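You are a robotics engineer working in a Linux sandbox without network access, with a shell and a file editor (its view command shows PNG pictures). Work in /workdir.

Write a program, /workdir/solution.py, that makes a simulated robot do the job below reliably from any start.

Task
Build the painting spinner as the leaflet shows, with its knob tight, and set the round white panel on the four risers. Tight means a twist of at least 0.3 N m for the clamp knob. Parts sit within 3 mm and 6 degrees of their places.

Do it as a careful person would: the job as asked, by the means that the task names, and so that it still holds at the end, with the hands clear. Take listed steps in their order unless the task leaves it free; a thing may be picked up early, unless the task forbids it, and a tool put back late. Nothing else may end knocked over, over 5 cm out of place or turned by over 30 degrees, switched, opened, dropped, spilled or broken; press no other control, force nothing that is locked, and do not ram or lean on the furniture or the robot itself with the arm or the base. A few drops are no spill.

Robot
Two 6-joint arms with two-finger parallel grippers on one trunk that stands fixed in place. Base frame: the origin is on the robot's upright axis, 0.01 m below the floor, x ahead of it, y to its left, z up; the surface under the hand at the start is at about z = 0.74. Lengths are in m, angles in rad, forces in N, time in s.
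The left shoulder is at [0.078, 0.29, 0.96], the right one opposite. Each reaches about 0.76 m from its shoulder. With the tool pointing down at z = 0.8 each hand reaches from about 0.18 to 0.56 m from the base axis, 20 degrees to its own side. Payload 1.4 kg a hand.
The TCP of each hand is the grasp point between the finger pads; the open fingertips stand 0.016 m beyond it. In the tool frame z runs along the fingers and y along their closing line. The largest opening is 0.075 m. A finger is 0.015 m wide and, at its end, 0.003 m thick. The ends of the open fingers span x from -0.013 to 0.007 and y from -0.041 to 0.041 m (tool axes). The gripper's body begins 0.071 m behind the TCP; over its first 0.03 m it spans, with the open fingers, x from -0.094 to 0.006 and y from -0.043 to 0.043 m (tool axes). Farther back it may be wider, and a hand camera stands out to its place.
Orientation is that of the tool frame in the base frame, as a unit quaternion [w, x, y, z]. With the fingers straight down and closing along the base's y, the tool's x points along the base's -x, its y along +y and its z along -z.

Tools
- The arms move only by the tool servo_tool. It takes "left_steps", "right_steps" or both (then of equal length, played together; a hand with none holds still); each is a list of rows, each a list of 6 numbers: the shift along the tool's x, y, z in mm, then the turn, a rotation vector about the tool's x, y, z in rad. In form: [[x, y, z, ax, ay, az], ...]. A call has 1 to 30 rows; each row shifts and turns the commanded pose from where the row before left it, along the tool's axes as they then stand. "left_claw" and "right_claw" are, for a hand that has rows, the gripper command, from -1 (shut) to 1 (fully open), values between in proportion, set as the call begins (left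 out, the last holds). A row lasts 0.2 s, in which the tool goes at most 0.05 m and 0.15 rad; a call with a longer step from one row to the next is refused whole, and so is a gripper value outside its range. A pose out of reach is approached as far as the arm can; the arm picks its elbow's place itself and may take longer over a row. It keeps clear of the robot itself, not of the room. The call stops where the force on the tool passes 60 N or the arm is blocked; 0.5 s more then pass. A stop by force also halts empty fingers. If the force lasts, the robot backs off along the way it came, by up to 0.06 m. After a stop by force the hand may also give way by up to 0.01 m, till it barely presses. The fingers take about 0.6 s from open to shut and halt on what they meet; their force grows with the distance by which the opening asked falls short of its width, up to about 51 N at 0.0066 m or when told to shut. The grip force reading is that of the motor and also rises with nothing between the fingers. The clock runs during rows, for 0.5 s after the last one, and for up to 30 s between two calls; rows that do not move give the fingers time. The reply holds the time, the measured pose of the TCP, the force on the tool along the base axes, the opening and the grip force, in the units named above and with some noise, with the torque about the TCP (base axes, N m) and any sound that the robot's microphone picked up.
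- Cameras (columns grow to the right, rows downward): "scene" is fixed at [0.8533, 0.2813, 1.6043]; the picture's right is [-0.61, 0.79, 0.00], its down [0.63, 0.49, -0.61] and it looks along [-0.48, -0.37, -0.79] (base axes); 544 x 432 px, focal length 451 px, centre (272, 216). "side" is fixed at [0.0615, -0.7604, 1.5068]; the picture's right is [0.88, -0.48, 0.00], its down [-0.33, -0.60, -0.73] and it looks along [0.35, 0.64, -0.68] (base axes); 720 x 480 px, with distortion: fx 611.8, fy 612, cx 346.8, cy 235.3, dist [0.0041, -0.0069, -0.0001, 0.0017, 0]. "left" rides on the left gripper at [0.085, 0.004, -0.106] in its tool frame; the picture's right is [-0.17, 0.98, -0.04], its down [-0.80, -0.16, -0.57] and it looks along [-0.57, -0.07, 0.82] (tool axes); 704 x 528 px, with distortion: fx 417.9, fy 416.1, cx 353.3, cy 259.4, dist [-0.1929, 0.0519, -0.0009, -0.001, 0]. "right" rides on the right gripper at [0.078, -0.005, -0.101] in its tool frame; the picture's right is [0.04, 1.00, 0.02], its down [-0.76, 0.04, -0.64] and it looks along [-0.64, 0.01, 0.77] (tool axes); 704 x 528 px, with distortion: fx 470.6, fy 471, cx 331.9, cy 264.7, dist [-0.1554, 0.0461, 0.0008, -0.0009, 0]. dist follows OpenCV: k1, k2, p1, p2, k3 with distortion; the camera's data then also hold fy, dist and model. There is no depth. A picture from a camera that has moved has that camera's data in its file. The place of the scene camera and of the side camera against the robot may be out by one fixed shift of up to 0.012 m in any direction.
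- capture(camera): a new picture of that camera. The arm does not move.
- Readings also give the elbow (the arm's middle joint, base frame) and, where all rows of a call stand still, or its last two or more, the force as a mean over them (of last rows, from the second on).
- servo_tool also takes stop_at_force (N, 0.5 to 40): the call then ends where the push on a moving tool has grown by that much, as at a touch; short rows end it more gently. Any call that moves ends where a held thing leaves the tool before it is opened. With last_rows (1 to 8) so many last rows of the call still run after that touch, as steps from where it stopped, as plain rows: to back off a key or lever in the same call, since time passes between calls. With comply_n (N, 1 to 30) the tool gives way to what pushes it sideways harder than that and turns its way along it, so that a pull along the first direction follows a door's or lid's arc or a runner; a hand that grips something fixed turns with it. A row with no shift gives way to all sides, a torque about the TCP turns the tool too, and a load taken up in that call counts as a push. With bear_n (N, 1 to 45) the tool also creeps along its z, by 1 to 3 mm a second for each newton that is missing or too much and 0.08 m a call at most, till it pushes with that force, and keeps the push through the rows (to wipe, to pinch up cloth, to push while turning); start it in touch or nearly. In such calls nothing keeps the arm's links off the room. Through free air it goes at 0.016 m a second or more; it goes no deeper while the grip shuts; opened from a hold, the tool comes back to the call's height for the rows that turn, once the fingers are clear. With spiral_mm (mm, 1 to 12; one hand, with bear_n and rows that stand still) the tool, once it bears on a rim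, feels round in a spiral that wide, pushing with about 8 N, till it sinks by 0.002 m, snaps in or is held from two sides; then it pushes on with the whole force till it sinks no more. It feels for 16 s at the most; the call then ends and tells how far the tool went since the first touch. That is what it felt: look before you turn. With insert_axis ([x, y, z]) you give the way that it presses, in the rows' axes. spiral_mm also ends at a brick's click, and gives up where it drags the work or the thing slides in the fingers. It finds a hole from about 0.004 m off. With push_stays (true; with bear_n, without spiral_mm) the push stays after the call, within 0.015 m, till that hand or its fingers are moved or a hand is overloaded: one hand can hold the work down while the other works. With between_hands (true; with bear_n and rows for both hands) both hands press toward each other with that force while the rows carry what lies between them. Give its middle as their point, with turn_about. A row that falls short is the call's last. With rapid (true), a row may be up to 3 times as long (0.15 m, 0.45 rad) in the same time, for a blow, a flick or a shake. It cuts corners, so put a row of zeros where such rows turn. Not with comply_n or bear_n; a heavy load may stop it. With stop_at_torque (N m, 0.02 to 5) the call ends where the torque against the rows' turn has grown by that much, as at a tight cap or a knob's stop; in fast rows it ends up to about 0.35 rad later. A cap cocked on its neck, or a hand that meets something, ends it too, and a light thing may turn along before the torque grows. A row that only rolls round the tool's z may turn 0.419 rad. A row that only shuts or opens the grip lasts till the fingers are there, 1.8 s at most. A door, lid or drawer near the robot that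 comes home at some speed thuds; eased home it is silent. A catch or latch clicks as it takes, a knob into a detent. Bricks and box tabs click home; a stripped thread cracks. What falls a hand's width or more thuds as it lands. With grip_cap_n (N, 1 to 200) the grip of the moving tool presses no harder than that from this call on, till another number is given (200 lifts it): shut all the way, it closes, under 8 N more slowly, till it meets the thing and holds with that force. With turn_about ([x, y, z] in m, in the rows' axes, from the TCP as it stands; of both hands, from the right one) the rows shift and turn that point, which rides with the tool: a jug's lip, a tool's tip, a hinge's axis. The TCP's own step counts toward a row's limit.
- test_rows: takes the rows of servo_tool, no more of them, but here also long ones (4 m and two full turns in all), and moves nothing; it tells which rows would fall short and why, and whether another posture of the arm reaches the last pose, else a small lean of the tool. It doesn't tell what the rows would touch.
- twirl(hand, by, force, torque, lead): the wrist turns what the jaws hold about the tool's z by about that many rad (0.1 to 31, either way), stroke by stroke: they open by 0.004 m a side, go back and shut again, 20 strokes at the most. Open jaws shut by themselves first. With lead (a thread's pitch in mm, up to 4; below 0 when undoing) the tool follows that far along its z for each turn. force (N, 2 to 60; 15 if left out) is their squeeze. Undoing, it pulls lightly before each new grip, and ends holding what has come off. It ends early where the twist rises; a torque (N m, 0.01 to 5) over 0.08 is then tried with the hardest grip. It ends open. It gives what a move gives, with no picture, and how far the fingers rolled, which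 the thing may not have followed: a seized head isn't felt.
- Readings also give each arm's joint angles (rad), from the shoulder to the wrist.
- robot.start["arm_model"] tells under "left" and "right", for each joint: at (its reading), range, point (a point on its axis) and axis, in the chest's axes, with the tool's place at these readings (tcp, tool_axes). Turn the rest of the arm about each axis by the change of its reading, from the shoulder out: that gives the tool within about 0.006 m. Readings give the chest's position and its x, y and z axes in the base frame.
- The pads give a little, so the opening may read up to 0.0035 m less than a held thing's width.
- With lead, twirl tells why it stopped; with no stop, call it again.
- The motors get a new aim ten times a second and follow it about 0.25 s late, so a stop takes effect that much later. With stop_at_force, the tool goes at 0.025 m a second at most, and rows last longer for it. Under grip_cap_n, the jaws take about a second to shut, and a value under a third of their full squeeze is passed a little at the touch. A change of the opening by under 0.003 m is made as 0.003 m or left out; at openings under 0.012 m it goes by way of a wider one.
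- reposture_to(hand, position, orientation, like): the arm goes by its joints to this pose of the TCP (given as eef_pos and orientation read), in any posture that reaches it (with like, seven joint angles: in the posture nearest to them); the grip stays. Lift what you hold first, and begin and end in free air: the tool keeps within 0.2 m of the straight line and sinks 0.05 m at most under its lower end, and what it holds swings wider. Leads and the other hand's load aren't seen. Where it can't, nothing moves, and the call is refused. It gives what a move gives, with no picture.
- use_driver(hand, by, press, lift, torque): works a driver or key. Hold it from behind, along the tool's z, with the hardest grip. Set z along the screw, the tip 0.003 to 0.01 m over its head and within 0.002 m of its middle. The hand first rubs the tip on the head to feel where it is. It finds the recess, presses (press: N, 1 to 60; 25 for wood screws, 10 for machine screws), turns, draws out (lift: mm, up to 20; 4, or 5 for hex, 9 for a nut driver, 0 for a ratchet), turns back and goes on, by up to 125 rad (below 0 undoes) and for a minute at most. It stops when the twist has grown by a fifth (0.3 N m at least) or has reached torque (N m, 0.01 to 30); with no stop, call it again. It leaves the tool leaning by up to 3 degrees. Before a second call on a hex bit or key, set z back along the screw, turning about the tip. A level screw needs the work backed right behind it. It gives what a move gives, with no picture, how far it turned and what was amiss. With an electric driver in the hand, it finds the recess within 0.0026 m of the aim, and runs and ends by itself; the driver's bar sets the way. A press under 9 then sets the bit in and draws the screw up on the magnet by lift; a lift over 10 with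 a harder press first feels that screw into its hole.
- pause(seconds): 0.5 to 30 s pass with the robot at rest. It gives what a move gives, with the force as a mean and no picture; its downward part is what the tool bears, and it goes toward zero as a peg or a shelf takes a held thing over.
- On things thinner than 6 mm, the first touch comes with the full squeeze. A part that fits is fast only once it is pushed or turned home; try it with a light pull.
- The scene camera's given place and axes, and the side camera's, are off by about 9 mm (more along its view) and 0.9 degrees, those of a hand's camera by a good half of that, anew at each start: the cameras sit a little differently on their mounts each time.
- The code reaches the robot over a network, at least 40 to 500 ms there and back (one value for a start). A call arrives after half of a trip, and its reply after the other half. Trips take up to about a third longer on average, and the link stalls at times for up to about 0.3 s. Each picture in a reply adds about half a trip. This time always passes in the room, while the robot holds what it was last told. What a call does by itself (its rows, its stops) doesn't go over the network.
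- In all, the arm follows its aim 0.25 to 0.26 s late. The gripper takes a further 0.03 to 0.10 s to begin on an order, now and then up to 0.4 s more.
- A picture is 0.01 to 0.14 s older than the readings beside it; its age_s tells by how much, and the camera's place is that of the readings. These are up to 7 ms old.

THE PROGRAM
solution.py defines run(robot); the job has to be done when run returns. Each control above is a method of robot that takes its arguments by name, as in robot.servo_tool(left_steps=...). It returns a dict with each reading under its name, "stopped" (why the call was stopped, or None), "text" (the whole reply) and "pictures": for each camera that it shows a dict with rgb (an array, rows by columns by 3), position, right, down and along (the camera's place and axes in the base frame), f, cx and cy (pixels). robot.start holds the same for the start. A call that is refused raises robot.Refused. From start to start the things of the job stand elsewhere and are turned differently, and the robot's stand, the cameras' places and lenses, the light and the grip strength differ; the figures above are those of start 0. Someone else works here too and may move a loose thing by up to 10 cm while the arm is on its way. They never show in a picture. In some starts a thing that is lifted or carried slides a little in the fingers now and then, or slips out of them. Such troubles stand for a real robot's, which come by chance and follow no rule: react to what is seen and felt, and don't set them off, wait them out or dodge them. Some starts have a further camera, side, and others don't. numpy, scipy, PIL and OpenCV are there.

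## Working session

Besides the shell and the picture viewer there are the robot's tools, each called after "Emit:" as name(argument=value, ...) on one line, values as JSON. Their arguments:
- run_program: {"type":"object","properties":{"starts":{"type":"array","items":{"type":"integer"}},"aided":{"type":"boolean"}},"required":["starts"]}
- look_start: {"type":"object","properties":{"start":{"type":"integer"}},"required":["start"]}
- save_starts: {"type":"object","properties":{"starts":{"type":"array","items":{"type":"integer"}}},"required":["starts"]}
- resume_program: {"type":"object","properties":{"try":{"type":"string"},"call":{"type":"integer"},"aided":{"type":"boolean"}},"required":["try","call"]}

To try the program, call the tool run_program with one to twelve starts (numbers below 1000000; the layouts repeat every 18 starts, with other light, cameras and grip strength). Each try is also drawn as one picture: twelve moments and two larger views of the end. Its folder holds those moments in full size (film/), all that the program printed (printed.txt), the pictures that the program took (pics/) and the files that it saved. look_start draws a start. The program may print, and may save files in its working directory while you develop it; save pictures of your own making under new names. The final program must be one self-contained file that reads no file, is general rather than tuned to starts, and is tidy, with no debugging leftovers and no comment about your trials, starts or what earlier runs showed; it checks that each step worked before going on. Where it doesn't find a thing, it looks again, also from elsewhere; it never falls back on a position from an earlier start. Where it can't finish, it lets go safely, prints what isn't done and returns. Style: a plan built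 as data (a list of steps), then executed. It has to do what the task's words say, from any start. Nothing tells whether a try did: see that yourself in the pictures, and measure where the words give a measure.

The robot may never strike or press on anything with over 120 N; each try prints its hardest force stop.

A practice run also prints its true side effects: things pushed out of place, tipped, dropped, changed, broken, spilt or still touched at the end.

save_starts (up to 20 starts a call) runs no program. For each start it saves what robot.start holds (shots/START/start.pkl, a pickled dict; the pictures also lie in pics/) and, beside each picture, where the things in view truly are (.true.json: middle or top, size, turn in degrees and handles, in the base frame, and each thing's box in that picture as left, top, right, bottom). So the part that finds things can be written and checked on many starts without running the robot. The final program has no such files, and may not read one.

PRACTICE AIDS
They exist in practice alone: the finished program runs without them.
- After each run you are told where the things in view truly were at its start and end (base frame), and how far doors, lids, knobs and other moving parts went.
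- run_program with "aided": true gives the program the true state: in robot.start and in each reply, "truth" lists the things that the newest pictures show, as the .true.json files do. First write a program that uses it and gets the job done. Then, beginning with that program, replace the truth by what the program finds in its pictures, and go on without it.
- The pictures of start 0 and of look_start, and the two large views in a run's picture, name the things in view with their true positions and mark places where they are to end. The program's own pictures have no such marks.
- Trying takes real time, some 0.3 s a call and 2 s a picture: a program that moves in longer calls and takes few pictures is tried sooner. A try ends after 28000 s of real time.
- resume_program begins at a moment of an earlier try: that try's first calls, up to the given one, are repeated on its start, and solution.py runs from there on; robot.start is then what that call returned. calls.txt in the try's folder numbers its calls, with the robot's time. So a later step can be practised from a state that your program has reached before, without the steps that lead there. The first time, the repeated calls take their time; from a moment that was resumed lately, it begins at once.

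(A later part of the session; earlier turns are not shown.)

```bash
cd /workdir; ls; wc -l src/*.py; cat src/80_build.py
```

```text
build.py
dev
hist
pics
runs
shots
solution.py
src
start0
tt.py
   127 src/10_base.py
   105 src/20_kin.py
   217 src/30_shapes.py
   219 src/40_vision.py
    88 src/45_parts.py
   167 src/50_arm.py
   285 src/60_bench.py
   161 src/65_finder.py
   303 src/70_hands.py
   583 src/80_build.py
    45 src/90_run.py
  2300 total


# ---------------------------------------------------------------- building

@dataclass
class Seat:
    """Where a part goes, at the kit's full size."""
    kind: Kind
    height: float  # of its middle over the board
    rim: float  # how far above that it first meets its spindle, stud or hole
    give: float = 0  # how far that gives way under a light push
    short: float = 0  # how far above its seat it is let go, to keep the fingers clear


SEATS = {seat.kind: seat for seat in (
    Seat(COLLAR, 31, 65), Seat(BEARING, 45, 49), Seat(SHIELD, 56, 37), Seat(HUB, 92, 27), Seat(ARM, 106, 24),
    Seat(WASHER, 114.5, 10, short=3), Seat(KNOB, 124.5, 7.5), Seat(RISER, 127.5, 11, give=7), Seat(PANEL, 145, 14))}
FEELING = np.vstack([np.zeros((2, 3)), 1.6 * level(np.arange(5) * 144 * DEG)])  # where a part is tried, round its seat
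TIGHT, AIMED_TWIST = .4, .55  # N m on the knob: the least that is accepted, and what is aimed at
PANEL_BITE = 16  # how far the tool's grasp point lies inside the panel's rim


class Builder(Hands):
    """The steps of the leaflet."""

    knob_turned = knob_twist = 0.

    # ---- the spinner

    def all_of(self, kind, fitted=None):
        return [part for part in self.parts if part.kind is kind and fitted in (None, part.fitted)]

    def stack(self):
        """The foot with all that is fitted to it."""
        return [part for part in self.parts if part.fitted or part.kind is FOOT]

    def rotor(self):
        return [part for part in self.parts if part.fitted and part.kind in (HUB, ARM, RISER)]

    def on_axis(self, height):
        """The pose on the spindle's axis at this height, turned with the hub."""
        yaw = heading(self.all_of(HUB)[0].at[:3, 0]) if self.rotor() else 0.
        return pose([*place(self.all_of(FOOT)[0].at)[:2], self.board[2, 3] + height * self.scale], yaw * Z)

    def note_turn(self, angle):
        turn = about(place(self.on_axis(0)), angle * Z)
        for part in self.rotor():
            part.at = turn @ part.at
        return turn

    def joined(self, parts, height):
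        """Several parts as one shape, with its pose on the spindle's axis."""
        frame, shape = self.on_axis(height), Shape()
        for part in parts:
            shape.join(part.shape, inverse(frame) @ part.at)
        return shape.finished(), frame

    def sight_foot(self, views, reach):
        """Note where the foot has slid to, if it is in sight."""
        stack = self.stack()
        shape, frame = self.joined(stack[:1] if self.rotor() else stack, 10)
        others = self.in_sight(stack[:1] if self.rotor() else stack)
        slid = scan(views, shape, [frame], grid(span(reach, 1.5), span(reach, 1.5), [0]), others)[0]
        found = best_fit(views, shape, [frame, slid], leeway([2, 2, .3], .1), others)
        trace("foot", found.score, found.count, gap(found.at, frame)[:3])  # dev
        if found.count < 80:
            return
        if found.score < .3:
            raise Trouble("the spinner's foot is not where it was")
        for part in stack:
            part.at = pose((place(found.at) - place(frame)) * [1, 1, 0]) @ part.at

    def sight_rotor(self, views):
        """Note how the rotor has turned."""
        rotor = self.rotor()
        (shape, frame), others = self.joined(rotor, 106), self.in_sight(rotor)
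        turns = frame @ rolls(Z, span(90 if len(rotor) == 2 else 45, 1.5))
        turned = scan(views, shape, turns, grid(span(1.5, 1.5), span(1.5, 1.5), [0]), others)[0]
        found = best_fit(views, shape, [frame, turned], leeway(.5, [.1, .1, 4]), others)
        trace("rotor", found.score, found.count, gap(found.at, frame) * [1, 1, 1, 57, 57, 57], true_of("hub"))  # dev
        if found.evidence < .15:
            raise Trouble("the spinner is not as expected")
        self.note_turn(gap(found.at, frame)[5])

    def sight_spinner(self, views, reach=12):
        """Note how the spinner stands, and correct the poses of the cameras and hands by what they see of it."""
        self.sight_foot(views, reach)
        if self.rotor():
            self.sight_rotor(views)
        (shape, frame), others = self.joined(self.stack(), 80), self.in_sight(self.stack())
        for view in views:
            found = fit([view], shape, frame, leeway(1, .25), (4, 3, 2, 1.5), others)
            trace("  tie", view.arm.side, found.score, found.count, gap(found.at, frame) * [1, 1, 1, 57, 57, 57])  # dev
            view.at = frame @ inverse(found.at) @ view.at
            if view.read is view.arm.read:
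                view.arm.trim = gap(view.at @ inverse(view.arm.lens), view.arm.truly(view.read))
        for part in self.all_of(ARM, True):
            found = fit(views, part.shape, part.at, leeway(.1, [.05, .05, 1]), (3, 2, 1.5), self.in_sight([part]))
            part.at = nudged(part.at, gap(found.at, part.at) * [0, 0, 0, 0, 0, 1])

    def find_spinner(self):
        """Look from several sides where the spinner stands; gives the pictures."""
        foot, *fitted = self.stack()
        views = self.look_from_sides(place(self.board if foot.lost else foot.at) + 30 * Z, 330)
        if not foot.lost:
            with suppress(Trouble):
                self.sight_spinner(views, 25)
                return views
        before = foot.at
        for part in fitted:
            part.lost = True
        try:
            self.search(foot)
        finally:
            for part in fitted:
                part.at, part.lost = pose((place(foot.at) - place(before)) * [1, 1, 0]) @ part.at, False
        views = self.look_from_sides(place(foot.at) + 30 * Z, 330)
        self.sight_spinner(views)
        return views

    def refresh(self, part, view):
        if part.fitted:
            self.sight_spinner([view])
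        else:
            super().refresh(part, view)

    def plan_spin(self, angle):
        """How to turn the rotor: by the knob, or before that is on, by an arm or the hub."""
        handle = (self.all_of(KNOB, True) or self.all_of(ARM, True) or self.all_of(HUB))[0]
        grips, drawbacks = handle.grips()
        grips, drawbacks = grips.reshape(-1, 4, 4), np.repeat(drawbacks, grips.shape[1])
        poses = about(place(self.on_axis(0)), np.linspace(0, angle, 4)[:, None] * Z) @ handle.at
        plans = [Carry()]
        for arm in self.arms:
            index, cost = cheapest(drawbacks + self.strain(arm, poses[:, None] @ grips, 35).max(0),
                                   lambda i: self.squeeze(arm, handle, handle.at, grips[i])[0])
            if index and not arm.load:
                plans.append(Carry(cost, handle, arm, grips[index], poses[-1]))
        return min(plans)

    def spin(self, angle):
        plan = self.plan_spin(angle)
        arm, handle = plan.arm, plan.part
        trace("spin", angle / DEG, arm.side, plan.cost)  # dev
        self.reach_for(handle, arm, plan.grip)
        arm.open(0)
        arm.circle(arm.at, place(self.on_axis(0)), angle)
        self.note_turn(angle)
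        arm.open(handle.width(plan.grip) + SPREADS[0])
        arm.glide(raised(arm.at, 35))
        self.sight_spinner([self.look(arm)])

    def with_best_turn(self, planner, angles):
        """A plan; first the rotor is turned, where that makes it much easier."""
        best, turn = planner(), 0
        least = best.cost - 1.5
        for angle in np.array(angles) * DEG if self.rotor() else ():
            if best.cost > EASY:
                self.note_turn(angle)
                plan = planner()
                self.note_turn(-angle)
                if plan.cost < least and self.plan_spin(angle):
                    best, turn, least = plan, angle, plan.cost
        if not turn:
            return best
        self.spin(turn)
        return planner()

    # ---- fitting a part

    def places(self, part):
        """The poses in which a part would sit right, and what speaks against each."""
        seat = self.on_axis(SEATS[part.kind].height)
        if part.kind is HUB:
            turns = np.arange(0, 360, 10)
            best = heading(place(seat) - self.nearer_arm(place(seat)).root) / DEG + 45
            return seat @ rolls(Z, turns), np.abs(wrap(turns - best, 90)) / 20
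        if part.kind is ARM:
            slots, lower = seat @ rolls(Z, (0, 90, 180, 270)), [each for each in self.all_of(ARM, True) if each is not part]
            return (slots[np.abs(slots[:, :3, 0] @ lower[0].at[:3, 0]) < .5] @ FLIP if lower else slots), 0.
        if part.kind is RISER:
            holes = [pose(place(seat) + sign * ARM_HOLES[1] * self.scale * spoke.at[:3, 0])
                     for spoke, sign in product(self.all_of(ARM), (-1, 1))]
            return np.concatenate([part.turns(hole) for hole in holes if all(
                norm(place(hole) - place(riser.at)) > 30 for riser in self.all_of(RISER, True))]), 0.
        return part.turns(seat), 0.

    def plan_fitting(self, part, at=None):
        if part.kind is KNOB:
            return self.plan(part, self.takings(part, at), self.stroke_starts, 30)
        seats, costs = self.places(part)
        return self.plan_to(part, seats, SEATS[part.kind].rim + 20, self.takings(part, at), costs)

    def search(self, part):
        """A part that was lost near the spinner may have fallen onto it."""
        if part.kind is not FOOT and part.at is not None and norm((place(part.at) - place(self.on_axis(0)))[:2]) < 160:
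            part.lost = True
            views, seat = self.find_spinner(), SEATS[part.kind]
            poses = self.places(part)[0][::24 if part.kind.sides == 24 else 1]
            if part.kind is ARM:
                poses = (poses[:, None, None] @ rolls(Z, span(9, 3))[:, None] @ rolls(X, (0, 90))).reshape(-1, 4, 4)
            shifts = grid(span(12, 2), span(12, 2), np.arange(0, seat.rim + 4, 2))
            guesses = scan(views, part.shape, poses, shifts, self.things())[:3]
            found = best_fit(views, part.shape, guesses, leeway(3, 6), self.things())
            trace_fit("fallen", views, part, found)  # dev
            if found.evidence > .3 and found.witnesses >= 2:
                part.at, part.lost = found.at, False
                return
        super().search(part)

    def next_part(self, kind):
        """The loose part of this kind to fit next: the one in the hand, or an arm that lies the right way up."""
        parts = self.all_of(kind, False)
        for part in self.all_of(FOOT) + parts:
            if part.lost:
                self.find_spinner() if part.kind is FOOT else self.search(part)
        return max(parts, key=lambda part: 3 * bool(self.holder(part)) + part.at[2, 2] * (1 if len(parts) > 1 else -1))

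    def fetch(self, kind):
        """A plan that takes a part to its seat; a part that lies awkwardly is first stood where it is easy to take."""
        for _ in range(4):
            part = self.next_part(kind)
            parts = self.all_of(RISER, False) if kind is RISER and not self.holder(part) else [part]

            def planner():
                return min(self.plan_fitting(each) for each in parts if kind is RISER or self.holder(each) or each.lies_flat())

            if kind is RISER:
                plan = self.with_best_turn(planner, (-30, 30, -60, 60, -90, 90, -15, 15, -45, 45))
                if plan:
                    return plan
                break
            plan = planner() if self.holder(part) or part.lies_flat() else Carry()
            detour = Carry()
            if plan.cost > EASY + 1:
                detour = self.plan_aside(part, lambda at: self.plan_fitting(part, at).cost)
                trace("fetch", kind.name, plan.cost, detour.cost)  # dev
            if detour.cost + 1 < plan.cost:
                self.set_aside(detour)
            elif plan:
                return plan
            else:
                self.make_way(part)
        raise Trouble(f"there is no way to bring the {kind.name} to its place")

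    def make_way(self, part):
        """Where a part can't be brought to its seat: move its neighbour, turn it over or turn the hub."""
        if not self.takings(part):
            loose = [other for other in self.parts if other is not part and other.kind.tips
                     and not (other.fitted or other.lost or other.kind is RISER)]
            neighbour = min(loose, key=lambda other: other.shape.apart(other.at[None], part.shape, part.at, 200.)[0], default=None)
            plan = neighbour and self.plan_aside(neighbour)
            if plan:
                return self.set_aside(plan)
        elif part.kind is ARM:
            if dot(part.at[:3, 2], self.places(part)[0][0, :3, 2]) < .7:
                return self.turn_over(part, self.places(part)[0])
            if self.with_best_turn(lambda: self.plan_aside(part, lambda at: self.plan_fitting(part, at).cost), (-25, 25, -45, 45)):
                return None
        raise Trouble(f"there is no way to take the {part.kind.name}")

    def line_up(self, arm, goal):
        """See the spinner and the held part with both cameras; gives the part's goal as it now stands."""
        views = [self.look(each, at_load=True) for each in (arm, self.other(arm))]
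        before = self.on_axis(0)
        self.sight_spinner(views)
        if not self.sight_load(arm, views):
            arm.grip_is_bad = True
            raise Trouble(f"the {arm.load.kind.name} is not in the fingers as expected")
        goal = self.on_axis(0) @ inverse(before) @ goal
        if arm.load.kind is RISER:
            holes = place(self.places(arm.load)[0])
            goal[:3, 3] = holes[norm(holes - place(goal), axis=1).argmin()]
        return goal

    def hover(self, arm, goal, rim):
        """Bring the held part over its goal, with the other hand's camera looking on."""
        self.park(self.other(arm))
        self.travel(arm, raised(goal @ arm.grip, rim + 20))
        self.watch(arm, raised(goal @ arm.grip, [0, rim + 30]))

    def insert(self, arm, goal):
        """Lower the held part onto its spindle or into its hole, feeling round where it doesn't go in at once."""
        part = arm.load
        seat = SEATS[part.kind]
        rim = (seat.rim - 7 * (part.kind is ARM and goal[2, 2] < 0)) * self.scale
        entered = max(rim - seat.give - 9, seat.short + 3)
        self.hover(arm, goal, rim)
        for attempt, offset in enumerate(FEELING):
            goal = self.line_up(arm, goal)
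            tool = pose(offset) @ goal @ arm.grip
            arm.descend(tool, rim + 4)
            trace("hover", gap(arm.at, tool)[:3], rim, true_of(part.kind.name.split()[-1], goal), true_of("foot"))  # dev
            for _ in range(3):
                if arm.sink(tool, seat.short + 1.5, rim - 1) or arm.height_over(tool) < seat.short + 3:
                    break
                trace("blocked", gap(arm.at, tool)[:3], true_of(part.kind.name.split()[-1], goal), true_of("foot"))  # dev
                stuck = arm.height_over(tool)
                if attempt or stuck < rim - 3:
                    arm.wiggle(place(goal), 2.5, 3 * DEG * (part.kind is ARM))
                if arm.height_over(tool) > stuck - 2:
                    break
            if arm.height_over(tool) < entered:
                self.let_go(arm, max(rim + 15, 35))
                return goal
            arm.glide(raised(tool, rim + 20))
        arm.grip_is_bad = True
        raise Trouble(f"the {part.kind.name} doesn't go in")

    def check_seated(self, part, seat):
        """See that a part that was let go sits in its place; a part that sits elsewhere counts as loose again."""
        part.at, part.fitted = seat, True
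        with suppress(Trouble):
            views = [self.look(arm) for arm in self.arms]
            self.sight_spinner(views)
            if self.sits(part, views):
                return
        self.inspect([part])
        if not part.fitted:
            raise Trouble(f"the {part.kind.name} doesn't sit in its place")

    def fit_near_seat(self, part, views):
        others = self.in_sight([part])
        high = scan(views, part.shape, [part.at], np.outer(np.arange(SEATS[part.kind].rim + 2), Z), others)[0]
        return best_fit(views, part.shape, [part.at, high], leeway([.5, .5, 1], [1, 1, .5]), others, (4, 3, 2, 1.5))

    def sits(self, part, views):
        found = self.fit_near_seat(part, views)
        miss = gap(found.at, part.at)
        trace_fit("seated", views, part, found, miss * [1, 1, 1, 57, 57, 57], [true_of(part.kind.name.split()[-1], part.at)])  # dev
        return found.score > .27 and norm(miss[:2]) < 2.5 and abs(miss[2]) < 2.5 and norm(miss[3:5]) < 5 * DEG

    def inspect(self, parts):
        """Look from several sides whether parts sit in their places; those that don't count as loose."""
        views = self.find_spinner()
        for part in parts:
            if not self.sits(part, views):
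                found = self.fit_near_seat(part, views)
                part.at, part.fitted, part.lost = found.at, False, found.score < .3

    def fit_part(self, kind):
        """Bring a part to its seat, unless it has slipped into it by itself."""
        self.next_part(kind)
        for part in self.all_of(kind, False):
            seats = self.places(part)[0]
            misses = norm(gap(seats, part.at) * [1, 1, 1, 20, 20, 10], axis=1)
            if misses.min() < 4 and not self.holder(part):
                return self.check_seated(part, seats[misses.argmin()])
        plan = self.fetch(kind)
        self.take(plan)
        return self.check_seated(plan.part, self.insert(plan.arm, plan.goal))

    # ---- the knob

    def stroke_starts(self, arm, grips):
        """The knob's poses on the stud, the cheaper the farther each grip can turn it from there."""
        poses = self.on_axis(SEATS[KNOB].height) @ rolls(Z, -np.arange(36) * 10)
        free = np.isfinite(self.strain(arm, poses[:, None] @ grips, 8))
        steps = np.cumprod([np.roll(free, -i, 0) for i in range(22)], 0).sum(0)
        return poses[:, None], np.where(steps > 6, 80 / np.maximum(steps, 1) - 80 / 22, np.inf)

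    def plan_brace(self, arm, tool):
        """Where the other hand's fingers keep the cross from turning along, and how far the knob then turns in a stroke."""
        helper, hub = self.other(arm), self.on_axis(104)
        tools = about(place(hub), -np.arange(23)[:, None] * 10 * DEG * Z) @ tool
        q = arm.joints(arm.reading(tools))
        free = (arm.slack(arm.joints(arm.reading(raised(tools, 8)))) > .04) & (arm.slack(q) > .04)
        spoke, yaw, pitch = grid(heading(hub[:3, 0]) + np.arange(4) * 90 * DEG, span(90, 15) * DEG, np.arange(30, 75, 10) * DEG).T
        ahead = level(spoke - 90 * DEG)
        tips = place(hub) + 128 * self.scale * level(spoke) + 29 * ahead
        braces = pose(tips) @ pointing(heading(tips - helper.root) + yaw, pitch) @ pose(-PAD)
        costs = self.strain(helper, braces, 40, 80 * DEG) / 3 + 3 * np.abs(dot(braces[:, :3, 2], ahead) + .2)

        def steps(i):
            if self.room_at(helper, raised(braces[i], [0, 20, 40]), 0).min() < 4:
                return 0
            return np.cumprod(free & (self.room_between(arm, q, [(arm.hand(45), tools)], braces[i]) > 20)).sum()

        index, _ = cheapest(costs, lambda i: 100 / max(steps(i) - 1, .1) - 100 / free.cumprod().sum(), 120)
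        if not index or steps(*index) < 5:
            raise Trouble("there is no room to hold the cross")
        trace("brace", steps(*index), free.cumprod().sum(), spoke[index] / DEG, yaw[index] / DEG, pitch[index] / DEG)  # dev
        return braces[index], (steps(*index) - 1) * 10 * DEG

    def stroke(self, arm, tool, length):
        """Turn the gripped knob clockwise, in steps that shrink as the twist rises; gives the angle turned."""
        middle, turned, idle = place(self.on_axis(0)), 0., np.clip(arm.moment[2], 0, .15)
        while turned < length and self.knob_twist < AIMED_TWIST:
            step = 50 if self.knob_turned < 3 * 360 * DEG else 25
            if self.knob_twist > .2:
                step = np.clip((AIMED_TWIST - self.knob_twist) * 45, 4, 15)
            step = min(step * DEG, length - turned)
            arm.circle(about(middle, -turned * Z) @ tool, middle, -step, 4 if self.knob_turned < 360 * DEG else 1)
            turned, self.knob_turned = turned + step, self.knob_turned + step
            torque = arm.moment + np.cross(place(arm.at) - middle, arm.force) / 1000
            self.knob_twist = max(self.knob_twist, torque[2] - idle)
            trace("  turn", self.knob_turned / DEG, torque[2], idle, gap(arm.aim, arm.read) * [1, 1, 1, 57, 57, 57], arm.force, true_of("knob"), true_of("hub"))  # dev
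        return turned

    def screw_on_knob(self):
        """Set the knob on the stud and turn it tight, while the other hand holds the cross."""
        knob = self.all_of(KNOB)[0]
        plan = self.plan_fitting(knob) if knob.fitted else self.fetch(KNOB)
        if not plan:
            raise Trouble("there is no way to turn the knob")
        arm, helper, goal, opening = plan.arm, self.other(plan.arm), plan.goal, knob.width(plan.grip) + 11
        if knob.fitted:
            arm.open(opening)
            self.park(helper)
            self.travel(arm, raised(goal @ plan.grip, 30))
            self.sight_spinner([self.look(arm)])
        else:
            self.knob_turned = self.knob_twist = 0.
            self.take(plan)
            self.hover(arm, goal, 10)
            goal = self.line_up(arm, goal)
            arm.descend(goal @ arm.grip, 11)
            trace("hover", gap(arm.at, goal @ arm.grip)[:3], true_of("knob"), true_of("hub"))  # dev
            arm.sink(goal @ arm.grip, 1)
            start = raised(goal @ arm.grip, arm.height_over(goal @ arm.grip))
        goal[:3, 3] = place(self.on_axis(SEATS[KNOB].height))
        tool = goal @ self.ideal_grip(knob, plan.grip)
        brace, length = self.plan_brace(arm, tool)
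        helper.open(0)
        self.travel(helper, raised(brace, 40))
        self.look(helper)
        helper.glide(brace)
        while self.knob_twist < AIMED_TWIST:
            if not arm.load:
                arm.glide(tool)
                arm.settle(tool, 1.5)
                arm.open(0)
                start = tool
            if not arm.holds(knob.width(plan.grip)) or self.knob_turned > 10 * 360 * DEG:
                knob.fitted, knob.lost = False, True
                raise Trouble("the knob doesn't take the thread")
            before = self.knob_twist
            turned = self.stroke(arm, start, length)
            arm.load, knob.at, knob.fitted = None, goal, True
            arm.open(opening)
            if self.knob_twist >= AIMED_TWIST or min(before, self.knob_twist) > TIGHT:
                break
            arm.circle(about(place(goal), -turned * Z) @ tool, place(goal), turned)
        arm.glide(raised(arm.at, 8))
        arm.glide(backed(arm.at, APPROACH))
        helper.glide(raised(about(place(goal), -3 * DEG * Z) @ brace, 40))
        self.note_turn(-5 * DEG)
        self.park(helper)
        self.inspect([knob])
        if not knob.fitted:
            raise Trouble("the knob doesn't sit in its place")

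    @staticmethod
    def ideal_grip(part, grip):
        """The planned grip that is most like an actual one."""
        grips = part.grips()[0].reshape(-1, 4, 4)
        nearest = grips[norm(gap(grips, grip)[:, 3:], axis=1).argmin()]
        return pose(turn=gap(grip, nearest)[5] * Z) @ nearest

    # ---- the panel

    def edge_grips(self, arm, panel, at, pivot):
        """The easiest way to hold the panel by its rim: cost, its pose turned to suit, and the tilt that the wrist needs."""
        yaw, dip = grid(heading(place(at) - arm.root) + np.arange(10, 75, 3) * DEG, np.arange(0, 20, 1.5) * DEG).T
        poses, grip = pose(place(at), yaw[:, None] * Z), self.edge_grip(panel)
        tools, low = (poses @ about(point, dip[:, None] * Y) @ grip for point in (pivot, place(grip)))
        ways = np.stack([tools, raised(tools, 25), low, self.swung(arm, low, 25), self.swung(arm, low, 50)], 1)
        slack = arm.slack(arm.joints(arm.reading(ways))).min(1)

        def tightness(i):
            room = self.room_at(arm, ways[i], 38, [panel]).min()
            return 4 * ramp(room, 16, 4) if room > 4 else np.inf

        index, cost = cheapest(np.where(slack > .06, dip / (5 * DEG) + 2 * ramp(slack, .16, .06), np.inf), tightness, 150)
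        return Carry(cost, panel, arm, grip, poses[index] @ about(pivot, dip[index] * Y)) if index else Carry()

    @staticmethod
    def edge_grip(panel):
        return pose(turn=Y * np.pi / 2) @ pose((PANEL_BITE - panel.shape.size) * Z, Z * np.pi / 2)

    @staticmethod
    def swung(arm, tools, by):
        """Level tools drawn back as the arm swings about its shoulder, which leaves the wrist as it is."""
        here, there = place(tools) - arm.root, place(backed(tools, by)) - arm.root
        outward = level(heading(here)) * (norm(there[..., :2], axis=-1) - norm(here[..., :2], axis=-1))[..., None]
        return about(arm.root, (heading(there) - heading(here))[..., None] * Z) @ pose(outward) @ tools

    def take_panel(self, arm, panel):
        if panel.lost or not self.confirm(panel, self.look_from_sides(place(panel.at), 350), panel.at, 12):
            self.search(panel)
        plan = self.edge_grips(arm, panel, panel.at, place(self.edge_grip(panel)))
        if not plan:
            raise Trouble("there is no way to take the panel")
        tool, before = plan.goal @ plan.grip, panel.at
        trace("take panel", plan.cost, tilt(plan.goal) / DEG, true_of("round"))  # dev
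        self.park(self.other(arm))
        self.travel(arm, self.swung(arm, tool, 50))
        self.refresh(panel, self.look(arm))
        if norm(place(panel.at) - place(before)) > 4:
            raise Trouble("the panel has moved")
        arm.open(38)
        arm.glide(self.swung(arm, tool, 42))
        arm.glide(tool)
        arm.settle(tool, 1.5)
        shift = (place(arm.at) - place(tool)) * [1, 1, 0]
        arm.open(0)
        arm.load, arm.grip = panel, inverse(plan.goal) @ pose(shift) @ tool
        arm.push(raised(arm.at, 30 + 110 * tilt(plan.goal)))
        arm.allow_for_lag()
        trace("panel held", arm.opening, true_of("round"), place(arm.load_at), tilt(arm.load_at) / DEG)  # dev

    def lay_panel(self):
        """Lay the panel between the risers' pins: far rim first, then the near rim is let down on the lower finger."""
        arm, watcher = self.arms
        panel, seat = self.all_of(PANEL)[0], self.on_axis(SEATS[PANEL].height)
        far_rim = np.array([panel.shape.size * np.sqrt(.5), 0, -panel.height / 2])
        plan = self.with_best_turn(lambda: self.edge_grips(arm, panel, seat, far_rim), (-15, 15, -30, 30, -45, 45))
        if not plan:
            raise Trouble("there is no way to lay the panel")
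        if not arm.load:
            self.take_panel(arm, panel)
        self.park(watcher)
        self.travel(arm, raised(plan.goal @ arm.grip, 25))
        watcher.open(FULL_OPENING)
        views = []
        for yaw in (30, -30):
            self.face(watcher, place(seat), 380, yaw, 10)
            views.append(self.look(watcher, at_load=True))
        self.sight_spinner(views)
        shift = (place(self.on_axis(0)) - place(seat)) * [1, 1, 0]
        guess = scan(views, panel.shape, [arm.load_at], grid(span(20, 2), span(20, 2), span(6, 2)))[0]
        found = fit(views, panel.shape, guess, leeway([3, 3, 1], [1, 1, .1]), (6, 4, 3, 2, 1.5), self.things())
        trace_fit("panel", views, panel, found, gap(found.at, arm.load_at) * [1, 1, 1, 57, 57, 57], [true_of("round"), true_of("hub")])  # dev
        if found.score < .35 or not arm.holds(panel.height):
            raise Trouble("the panel is not in the fingers as expected")
        arm.grip = inverse(found.at) @ arm.at
        tool = pose(shift) @ plan.goal @ arm.grip
        if self.room_at(arm, tool[None], 38)[0] < 2:
            raise Trouble("a riser is in the hand's way")
        arm.descend(tool, 16)
        trace("hover", true_of("round"), true_of("hub"))  # dev
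        arm.sink(tool, 0)
        trace("down", true_of("round"), true_of("hub"))  # dev
        dip = tilt(plan.goal)
        low = pose(place(plan.goal @ about(far_rim, -dip * Y) @ arm.grip) + shift - place(tool)) @ tool
        arm.load, panel.at = None, seat
        arm.open(panel.height + 5 + 2 * PANEL_BITE * dip)
        arm.push(low, 4)
        trace("low", true_of("round"), true_of("hub"))  # dev
        arm.open(38)
        arm.glide(self.swung(arm, low, 50))
        self.check_seated(panel, pose(shift) @ seat)

    # ---- after trouble

    def recover(self):
        """Give up a load that isn't held right, and bring both hands clear."""
        self.unrest += .5
        for arm in self.arms:
            if arm.load and not arm.holds():
                arm.load.at, arm.load.lost, arm.load = arm.load_at, True, None
            if not arm.load:
                arm.open(arm.opening + 15)
        for arm in self.arms:
            self.withdraw(arm)
        if self.parts:
            self.find_spinner()
        for arm in self.arms:
            if arm.load and arm.grip_is_bad:
                self.put_down(arm)

    def put_down(self, arm):
        plan = self.plan_aside(arm.load)
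        if plan:
            self.set_aside(plan)

    def finish(self):
        """Put down whatever is still held, and leave the hands clear."""
        for arm in self.arms:
            with suppress(Trouble, self.robot.Refused):
                if arm.load:
                    self.put_down(arm)
                self.withdraw(arm)
```

```bash
cd /workdir; cat src/70_hands.py src/90_run.py
```

```text
# ---------------------------------------------------------------- handling

APPROACH = 45  # length of the straight way to and from a grip
SPREADS = (20, 9)  # by how much the fingers open beyond a part's width, with room and without
EASY = 4  # the cost up to which a plan isn't worth improving


@dataclass
class Carry:
    """Which arm takes a part, by which grip, and to which pose."""
    cost: float = np.inf
    part: Part = None
    arm: Arm = None
    grip: np.ndarray = None
    goal: np.ndarray = None

    def __lt__(self, other):
        return self.cost < other.cost

    def __bool__(self):
        return bool(self.cost < np.inf)


class Hands(Finder):
    """Takes parts and puts them down."""

    unrest = 0.  # by how much costs are shaken, so that another try goes another way
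    random = np.random.default_rng(0)

    # ---- planning

    def strain(self, arm, tools, rise, most_lean=62 * DEG):
        """How awkward these tool poses are, with the ways back and up from them; inf if out of reach."""
        lean = np.pi - tilt(tools)
        costs, near = np.full(lean.shape, np.inf), lean < most_lean
        near[near] = arm.slack(arm.joints(tools[near])) > -.09
        if near.any():
            read = arm.reading(tools[near])
            slack = np.min([arm.slack(arm.joints(at)) for at in (read, raised(read, rise), backed(read, APPROACH))], axis=0)
            costs[near] = np.where(slack > .05, 3 * ramp(slack, .35, .05) ** 2 + (lean[near] / (50 * DEG)) ** 2, np.inf)
        return costs + self.unrest * self.random.random(costs.shape)

    def squeeze(self, arm, part, at, grip):
        """How tight it is round the open hand at a grip (inf if it doesn't fit), and how far it may open."""
        tools = np.concatenate([raised(at @ grip, [3, 13, 28]), backed(raised(at @ grip, 3), [20, APPROACH])])
        room = min(self.room_for(arm.body, tools, [part]).min(), arm.body.distance(carry(inverse(grip), part.shape.skin)).min())
        options = [(np.inf, part.width(grip) + SPREADS[-1])]
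        for penalty, spread in enumerate(SPREADS) if room > 4 else ():
            opening = min(part.width(grip) + spread, FULL_OPENING)
            gaps = self.room_at(arm, tools, opening, [part])
            cost = 2 * penalty + 1.5 * ramp(gaps[0], 4.5, 2) + 3 * ramp(gaps[1:].min(), 12, 2) ** 2
            if gaps.min() > 2:
                options.append((cost + 2 * ramp(room, 30, 4) ** 2, opening))
            if gaps.min() > 2 and cost < 2 or gaps.min() < -4:
                break
        return min(options)

    def hidden(self, arm, part, at, grip):
        """The share of a part that other things hide from the camera as the hand comes to a grip."""
        points, eye = carry(at, part.shape.skin[::5]), place(backed(at @ grip, APPROACH) @ arm.lens)
        return np.any([shape.hides(carry(inverse(where), points), carry(inverse(where), eye[None])[0], -1)
                       for shape, where in self.things([part]) if where[2, 3] > at[2, 3] + 15] or [[False]], axis=0).mean()

    def takings(self, part, at=None):
        """For each arm that can take a part: the arm, its grips and their costs."""
        if at is None and self.holder(part):
            return [(self.holder(part), self.holder(part).grip[None], np.zeros(1))]
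        at, (grips, drawbacks), found = part.at if at is None else at, part.grips(), []
        for arm in self.arms:
            costs = drawbacks[:, None] + self.strain(arm, at @ grips, 25) + 4 * np.abs((at @ grips)[..., 2, 1])
            choices = [(row, *cheapest(cost, lambda i: self.squeeze(arm, part, at, row[i])[0])) for row, cost in zip(grips, costs)]
            choices = [(row[index], cost + 3 * self.hidden(arm, part, at, row[index])) for row, index, cost in choices if index]
            if choices:
                found.append((arm, *map(np.array, zip(*choices))))
        return found

    def plan(self, part, takings, goals, rise, clear_of=()):
        """The easiest way to lower a part to one of some goals; goals(arm, grips) gives their poses and costs."""
        best = Carry()
        for arm, grips, costs in takings:
            poses, extra = goals(arm, grips)
            poses = np.broadcast_to(poses, (len(poses), *grips.shape))

            def tightness(i, j):
                if any(part.shape.apart(poses[i, j][None], *thing)[0] < 12 for thing in clear_of):
                    return np.inf
                return self.squeeze(arm, part, poses[i, j], grips[j])[0]

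            index, cost = cheapest(costs + extra + self.strain(arm, poses @ grips, rise), tightness, 80)
            if cost < best.cost:
                best = Carry(cost, part, arm, grips[index[1]], poses[index])
        return best

    def plan_to(self, part, seats, rise, takings=None, costs=0.):
        takings = self.takings(part) if takings is None else takings
        return self.plan(part, takings, lambda *_: (seats[:, None], np.reshape(costs, (-1, 1))), rise)

    def free_spots(self, part):
        """Clear spots on the board, those in easy reach of both arms first."""
        spots = carry(self.board, self.scale * grid(np.arange(-135, 120, 15), np.arange(-60, 390, 15), [0]))
        room = np.min([shape.distance(carry(inverse(at), spots + 8 * Z)) for shape, at in self.things([part])[1:]]
                      + [norm(spots - self.on_board(WASHER_PEG), axis=1) - 15], axis=0) - min(part.shape.size, 30)
        reach = np.max([norm((spots - arm.root)[:, :2], axis=1) for arm in self.arms], axis=0)
        chosen = []
        for i in np.argsort(reach + 4 * (45 - room).clip(0) + 2 * (320 - spots[:, 0]).clip(0)):
            if room[i] > 15 and all(norm(spots[i] - other) > 50 for other in chosen):
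                chosen.append(spots[i])
        return chosen[:10]

    def plan_aside(self, part, onward=lambda at: 0.):
        """The easiest way to stand a part on a clear spot; onward(pose) tells what it costs to go on from there."""
        def goals(arm, grips):
            yaw, pitch = grid(heading(spot - arm.root) + span(105, 15) * DEG, span(56, 8) * DEG).T
            poses = pointing(yaw, pitch)[:, None] @ inverse(grips)
            poses[..., :3, 3] = spot
            lean = np.minimum(tilt(poses), np.pi - tilt(poses)) if two_faced else tilt(poses)
            corners = carry(inverse(self.board) @ poses, part.shape.corners) / self.scale
            on_board = ((corners > BOARD_LOW - 15) & (corners < BOARD_HIGH + 15))[..., :2].all((-1, -2))
            return part.resting(poses, spot[2]), np.where(on_board, lean / (5 * DEG), np.inf)

        two_faced = part.kind.reversible or part.kind is ARM
        best, takings = Carry(), self.takings(part)
        for tried, spot in enumerate(self.free_spots(part)):
            plan = self.plan(part, takings, goals, 25, self.things([part])[1:])
            if plan < best:
                flat = pose(spot + part.height / 2 * Z, heading(plan.goal[:3, 0]) * Z)
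                plan.cost += onward(flat @ FLIP if two_faced and plan.goal[2, 2] < 0 else flat)
                best = min(best, plan)
            if best and tried >= 2:
                break
        return best

    def plan_pass(self, part, seats):
        """How one hand can pass a part to the other, so that it is then the right way up for these seats."""
        poses = pose(self.random.uniform((300, -80, 170), (450, 80, 290), (2500, 3)) + self.board[2, 3] * Z,
                     Rotation.from_quat(self.random.normal(size=(2500, 4))).as_rotvec())
        poses = poses[(self.room_for(part.shape, poses, [part]) > 30) & (part.shape.apart(poses, self.TRUNK, np.eye(4)) > 20)]
        wanted = part.grips()[0].reshape(-1, 4, 4)
        wanted = wanted[tilt(seats[0] @ wanted) > 130 * DEG]
        best = Carry(), Carry()
        for giver, grips, costs in self.takings(part):
            taker = self.other(giver)
            giving = costs + self.strain(giver, poses[:, None] @ grips, 0, 100 * DEG)
            taking = (self.strain(taker, poses[:, None] @ wanted, 0, 100 * DEG)
                      + self.strain(taker, seats[:, None] @ wanted, 45).min(0).clip(0, 5))
            side_by_side = norm(place(grips)[:, None] - place(wanted), axis=2) > 80
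            rows = np.argsort(giving.min(1) + taking.min(1))[:60]

            def tightness(row, i, j):
                at = poses[rows[row]]
                tools = backed(at @ wanted[j], [0, APPROACH])
                hand, q = taker.hand(part.width(wanted[j]) + SPREADS[0]), taker.joints(taker.reading(tools))
                room = min(self.room_between(taker, q, [], at @ grips[i]).min(),
                           hand.apart(tools, giver.hand(45), at @ grips[i]).min(),
                           self.room_at(giver, (at @ grips[i])[None], 45, [part])[0])
                return 3 * ramp(room, 40, 15) + self.squeeze(taker, part, at, wanted[j])[0] if room > 15 else np.inf

            index, cost = cheapest(giving[rows, :, None] + taking[rows, None] + np.where(side_by_side, 0, np.inf), tightness, 400)
            if cost < best[0].cost:
                at = poses[rows[index[0]]]
                best = Carry(cost, part, giver, grips[index[1]], at), Carry(cost, part, taker, wanted[index[2]], at)
        return best

    # ---- doing

    def holder(self, part):
        return next((arm for arm in self.arms if arm.load is part), None)

    def sight_load(self, arm, views):
        """Note how the part sits in the fingers, where it may have slid or swung; one picture tells its distance poorly."""
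        part, expected = arm.load, arm.load_at
        if not arm.holds():
            raise Trouble(f"the {part.kind.name} is not between the fingers")
        swings = about(place(arm.at @ pose(PAD)), np.outer(span(24, 3) * DEG, arm.at[:3, 1])) @ expected
        slid = scan(views, part.shape, swings, grid(span(12, 1), [0], span(12, 1)) @ arm.at[:3, :3].T)
        found = best_fit(views, part.shape, [expected, slid[0], *swings[[6, 7, 9, 10]]],
                         leeway([2, .8, 2], [.8, 3, .8], arm.at), self.things(), (10, 6, 4, 3, 2, 1.5))
        trace_fit("held", views, part, found, arm.at[:3, :3].T @ gap(found.at, expected).reshape(2, 3).T * [1, 1 / DEG])  # dev
        if found.score > .27:
            change, ray = gap(found.at, expected)[:3], unit(place(expected) - place(views[0].at))
            doubtful = ray * dot(change, ray) * ramp(norm(change), 7, 3) * (len(views) == 1)
            arm.grip = inverse(pose(-.7 * doubtful) @ found.at) @ arm.at
        return found.score > .27

    def watch(self, arm, tools):
        """Bring the free hand's camera to where it sees this hand's load from the side, clear of these tool poses."""
        watcher, middle = self.other(arm), place(arm.load_at)
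        skin = carry(inverse(arm.grip), arm.load.shape.skin)

        def drawback(tool):
            q, eye = watcher.joints(watcher.reading(tool))[None], place(tool @ watcher.lens)
            if any(self.room_between(watcher, q, [(watcher.hand(), tool[None])], at)[0] < 30 for at in tools):
                return np.inf
            between = heading(middle - eye) - heading(middle - place(arm.at @ arm.lens))
            hidden = arm.hand().hides(skin, carry(inverse(arm.at), eye[None])[0], 3).mean()
            return 1.5 / ((1 - hidden) * np.sin(between) ** 2 + .05)

        watcher.open(FULL_OPENING)
        self.face(watcher, middle - 15 * Z, 290 + arm.load.shape.size / 2, 0, 10, drawback)

    def reach_for(self, part, arm, grip):
        """Bring the open fingers round a part, after a last look at it."""
        opening = self.squeeze(arm, part, part.at, grip)[1]
        self.park(self.other(arm))
        arm.open(max(opening, 50))
        self.travel(arm, backed(part.at @ grip, APPROACH))
        self.refresh(part, self.look(arm))
        arm.open(opening)
        arm.glide(backed(part.at @ grip, 25))
        arm.glide(raised(part.at @ grip, 3))
        arm.settle(part.at @ grip, 1)

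    def refresh(self, part, view):
        if not self.confirm(part, [view], part.at):
            part.lost = True
            raise Trouble(f"the {part.kind.name} is not where it was")

    def close_on(self, part, arm, grip):
        arm.open(0)
        trace("gripped", arm.opening, part.width(grip), gap(part.at @ grip, arm.at))  # dev
        if not arm.holds(part.width(grip)):
            part.lost = not self.holder(part)
            raise Trouble(f"the fingers missed the {part.kind.name}")
        arm.load, arm.grip_is_bad = part, False
        arm.grip = grip @ twist(untwist(inverse(part.at @ grip) @ arm.at) * [1, 0, 1, 0, 1, 0])

    def take(self, plan):
        """Grip a part and lift it, unless it is in the hand already."""
        part, arm, grip = plan.part, plan.arm, plan.grip
        trace("take", part.kind.name, arm.side, plan.cost, "lean", 180 - tilt(part.at @ grip) / DEG, 180 - tilt(plan.goal @ grip) / DEG)  # dev
        if arm.load is part:
            return
        self.reach_for(part, arm, grip)
        self.close_on(part, arm, grip)
        arm.glide(raised(arm.at, self.lift_for(part)), 8)
        self.sight_load(arm, [self.look(arm, at_load=True)])

    def let_go(self, arm, rise=35):
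        """Ease off, open the fingers and lift the hand clear."""
        part, tool = arm.load, arm.at
        part.at, arm.load = arm.load_at, None
        if norm(place(arm.aim) - place(arm.read)) > 3:
            arm.push(tool)
        arm.open(self.squeeze(arm, part, part.at, arm.grip)[1])
        arm.glide(raised(tool, rise))

    def set_aside(self, plan):
        """Stand a part on the board, and see how it has come to lie."""
        part, arm = plan.part, plan.arm
        self.take(plan)
        tool = plan.goal @ plan.grip
        self.park(self.other(arm))
        self.travel(arm, raised(tool, 25))
        self.sight_load(arm, [self.look(arm, at_load=True)])
        tool = part.resting(tool @ inverse(arm.grip), self.board[2, 3]) @ arm.grip
        arm.glide(raised(tool, 7))
        arm.sink(tool, 1)
        self.let_go(arm)
        flat = pose(place(part.at), heading(part.at[:3, 0]) * Z) @ (FLIP if part.at[2, 2] < 0 else np.eye(4))
        if abs(part.at[2, 2]) < .97 or not self.confirm(part, [self.look(arm)], part.resting(flat, self.board[2, 3])):
            self.search(part)

    def turn_over(self, part, seats):
        """Turn a part the right way up by passing it from one hand to the other."""
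        giving, taking = self.plan_pass(part, seats)
        if not giving:
            raise Trouble(f"there is no way to turn the {part.kind.name} over")
        giver, taker = giving.arm, taking.arm
        self.take(giving)
        self.park(taker)
        self.travel(giver, giving.goal @ giver.grip)
        taker.open(part.width(taking.grip) + SPREADS[0])
        self.travel(taker, backed(giver.load_at @ taking.grip, APPROACH))
        views, expected = [self.look(taker, at_load=True)], giver.load_at
        guess = scan(views, part.shape, [expected], grid(*[span(8, 1)] * 3))[0]
        found = best_fit(views, part.shape, [expected, guess], leeway(4, 1.5), (), (14, 10, 6, 4, 3, 2))
        trace_fit("passed", views, part, found, gap(found.at, expected) * [1, 1, 1, 57, 57, 57])  # dev
        part.at = found.at if found.score > .3 else expected
        taker.glide(backed(part.at @ taking.grip, 25))
        taker.settle(part.at @ taking.grip, 1)
        self.close_on(part, taker, taking.grip)
        giver.load = None
        giver.open(giver.opening + SPREADS[0])
        giver.glide(backed(giver.at, APPROACH))
        self.park(giver)
        self.sight_load(taker, [self.look(taker, at_load=True)])

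    def lift_for(self, part):
        """How far a part has to be lifted straight to come free."""
        lifts = np.arange(25, 90, 10)
        free = self.room_for(part.shape, raised(part.at, lifts), [part]) > 6
        return lifts[free.argmax()]

    def withdraw(self, arm):
        """Lift the hand out of whatever is round it, and park the arm."""
        if arm.load or self.room_at(arm, arm.at[None])[0] < 20:
            ways = np.concatenate([raised(arm.at, [75, 50]), backed(arm.at, [50]), raised(arm.at, [25])])
            room = np.minimum(self.room_at(arm, ways), 10) + 100 * np.minimum(arm.slack(arm.joints(arm.reading(ways))), .02) / .02
            if room.max() > 90:
                arm.glide(ways[room.argmax()])
        self.park(arm)


# ---------------------------------------------------------------- the job

PLAN = [
    ("find the parts", Builder.take_stock),
    ("put the spacer collar on the spindle", Builder.fit_part, COLLAR),
    ("put the ball bearing on the collar", Builder.fit_part, BEARING),
    ("put the drip shield on the bearing", Builder.fit_part, SHIELD),
    ("put the hub on the spindle", Builder.fit_part, HUB),
    ("lay an arm in the hub, notch up", Builder.fit_part, ARM),
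    ("lay the other arm across it, notch down", Builder.fit_part, ARM),
    ("put the washer on the stud", Builder.fit_part, WASHER),
    ("screw the clamp knob tight", Builder.screw_on_knob),
    *[(f"set riser {number} in its arm's middle hole", Builder.fit_part, RISER) for number in (1, 2, 3, 4)],
    ("lay the panel on the risers", Builder.lay_panel),
]
ATTEMPTS = 6


def carry_out(builder, words, action, *arguments):
    """Do one step, trying again after trouble; tells whether it was done."""
    builder.unrest = 0.
    for attempt in range(ATTEMPTS):
        try:
            if attempt:
                builder.recover()
            action(builder, *arguments)
            return True
        except (Trouble, builder.robot.Refused) as trouble:
            trace("TROUBLE", words, trouble, [f.name for f in _tb.extract_tb(trouble.__traceback__)][1:])  # dev
            checkpoint(builder, "trouble")  # dev
            print(f"Could not yet {words}: {trouble}")
    return False


def run(robot):
    robot = _Robot(robot)  # dev
    if STATE: return resume(robot)  # dev
    builder, steps = Builder(robot), list(PLAN)
    while steps and carry_out(builder, *steps[0]):
        steps.pop(0)
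        builder.done = len(PLAN) - len(steps); checkpoint(builder, PLAN[builder.done - 1][0])  # dev
    builder.finish()
    print("Not done: " + "; ".join(step[0] for step in steps) if steps else "The spinner is built.")
```

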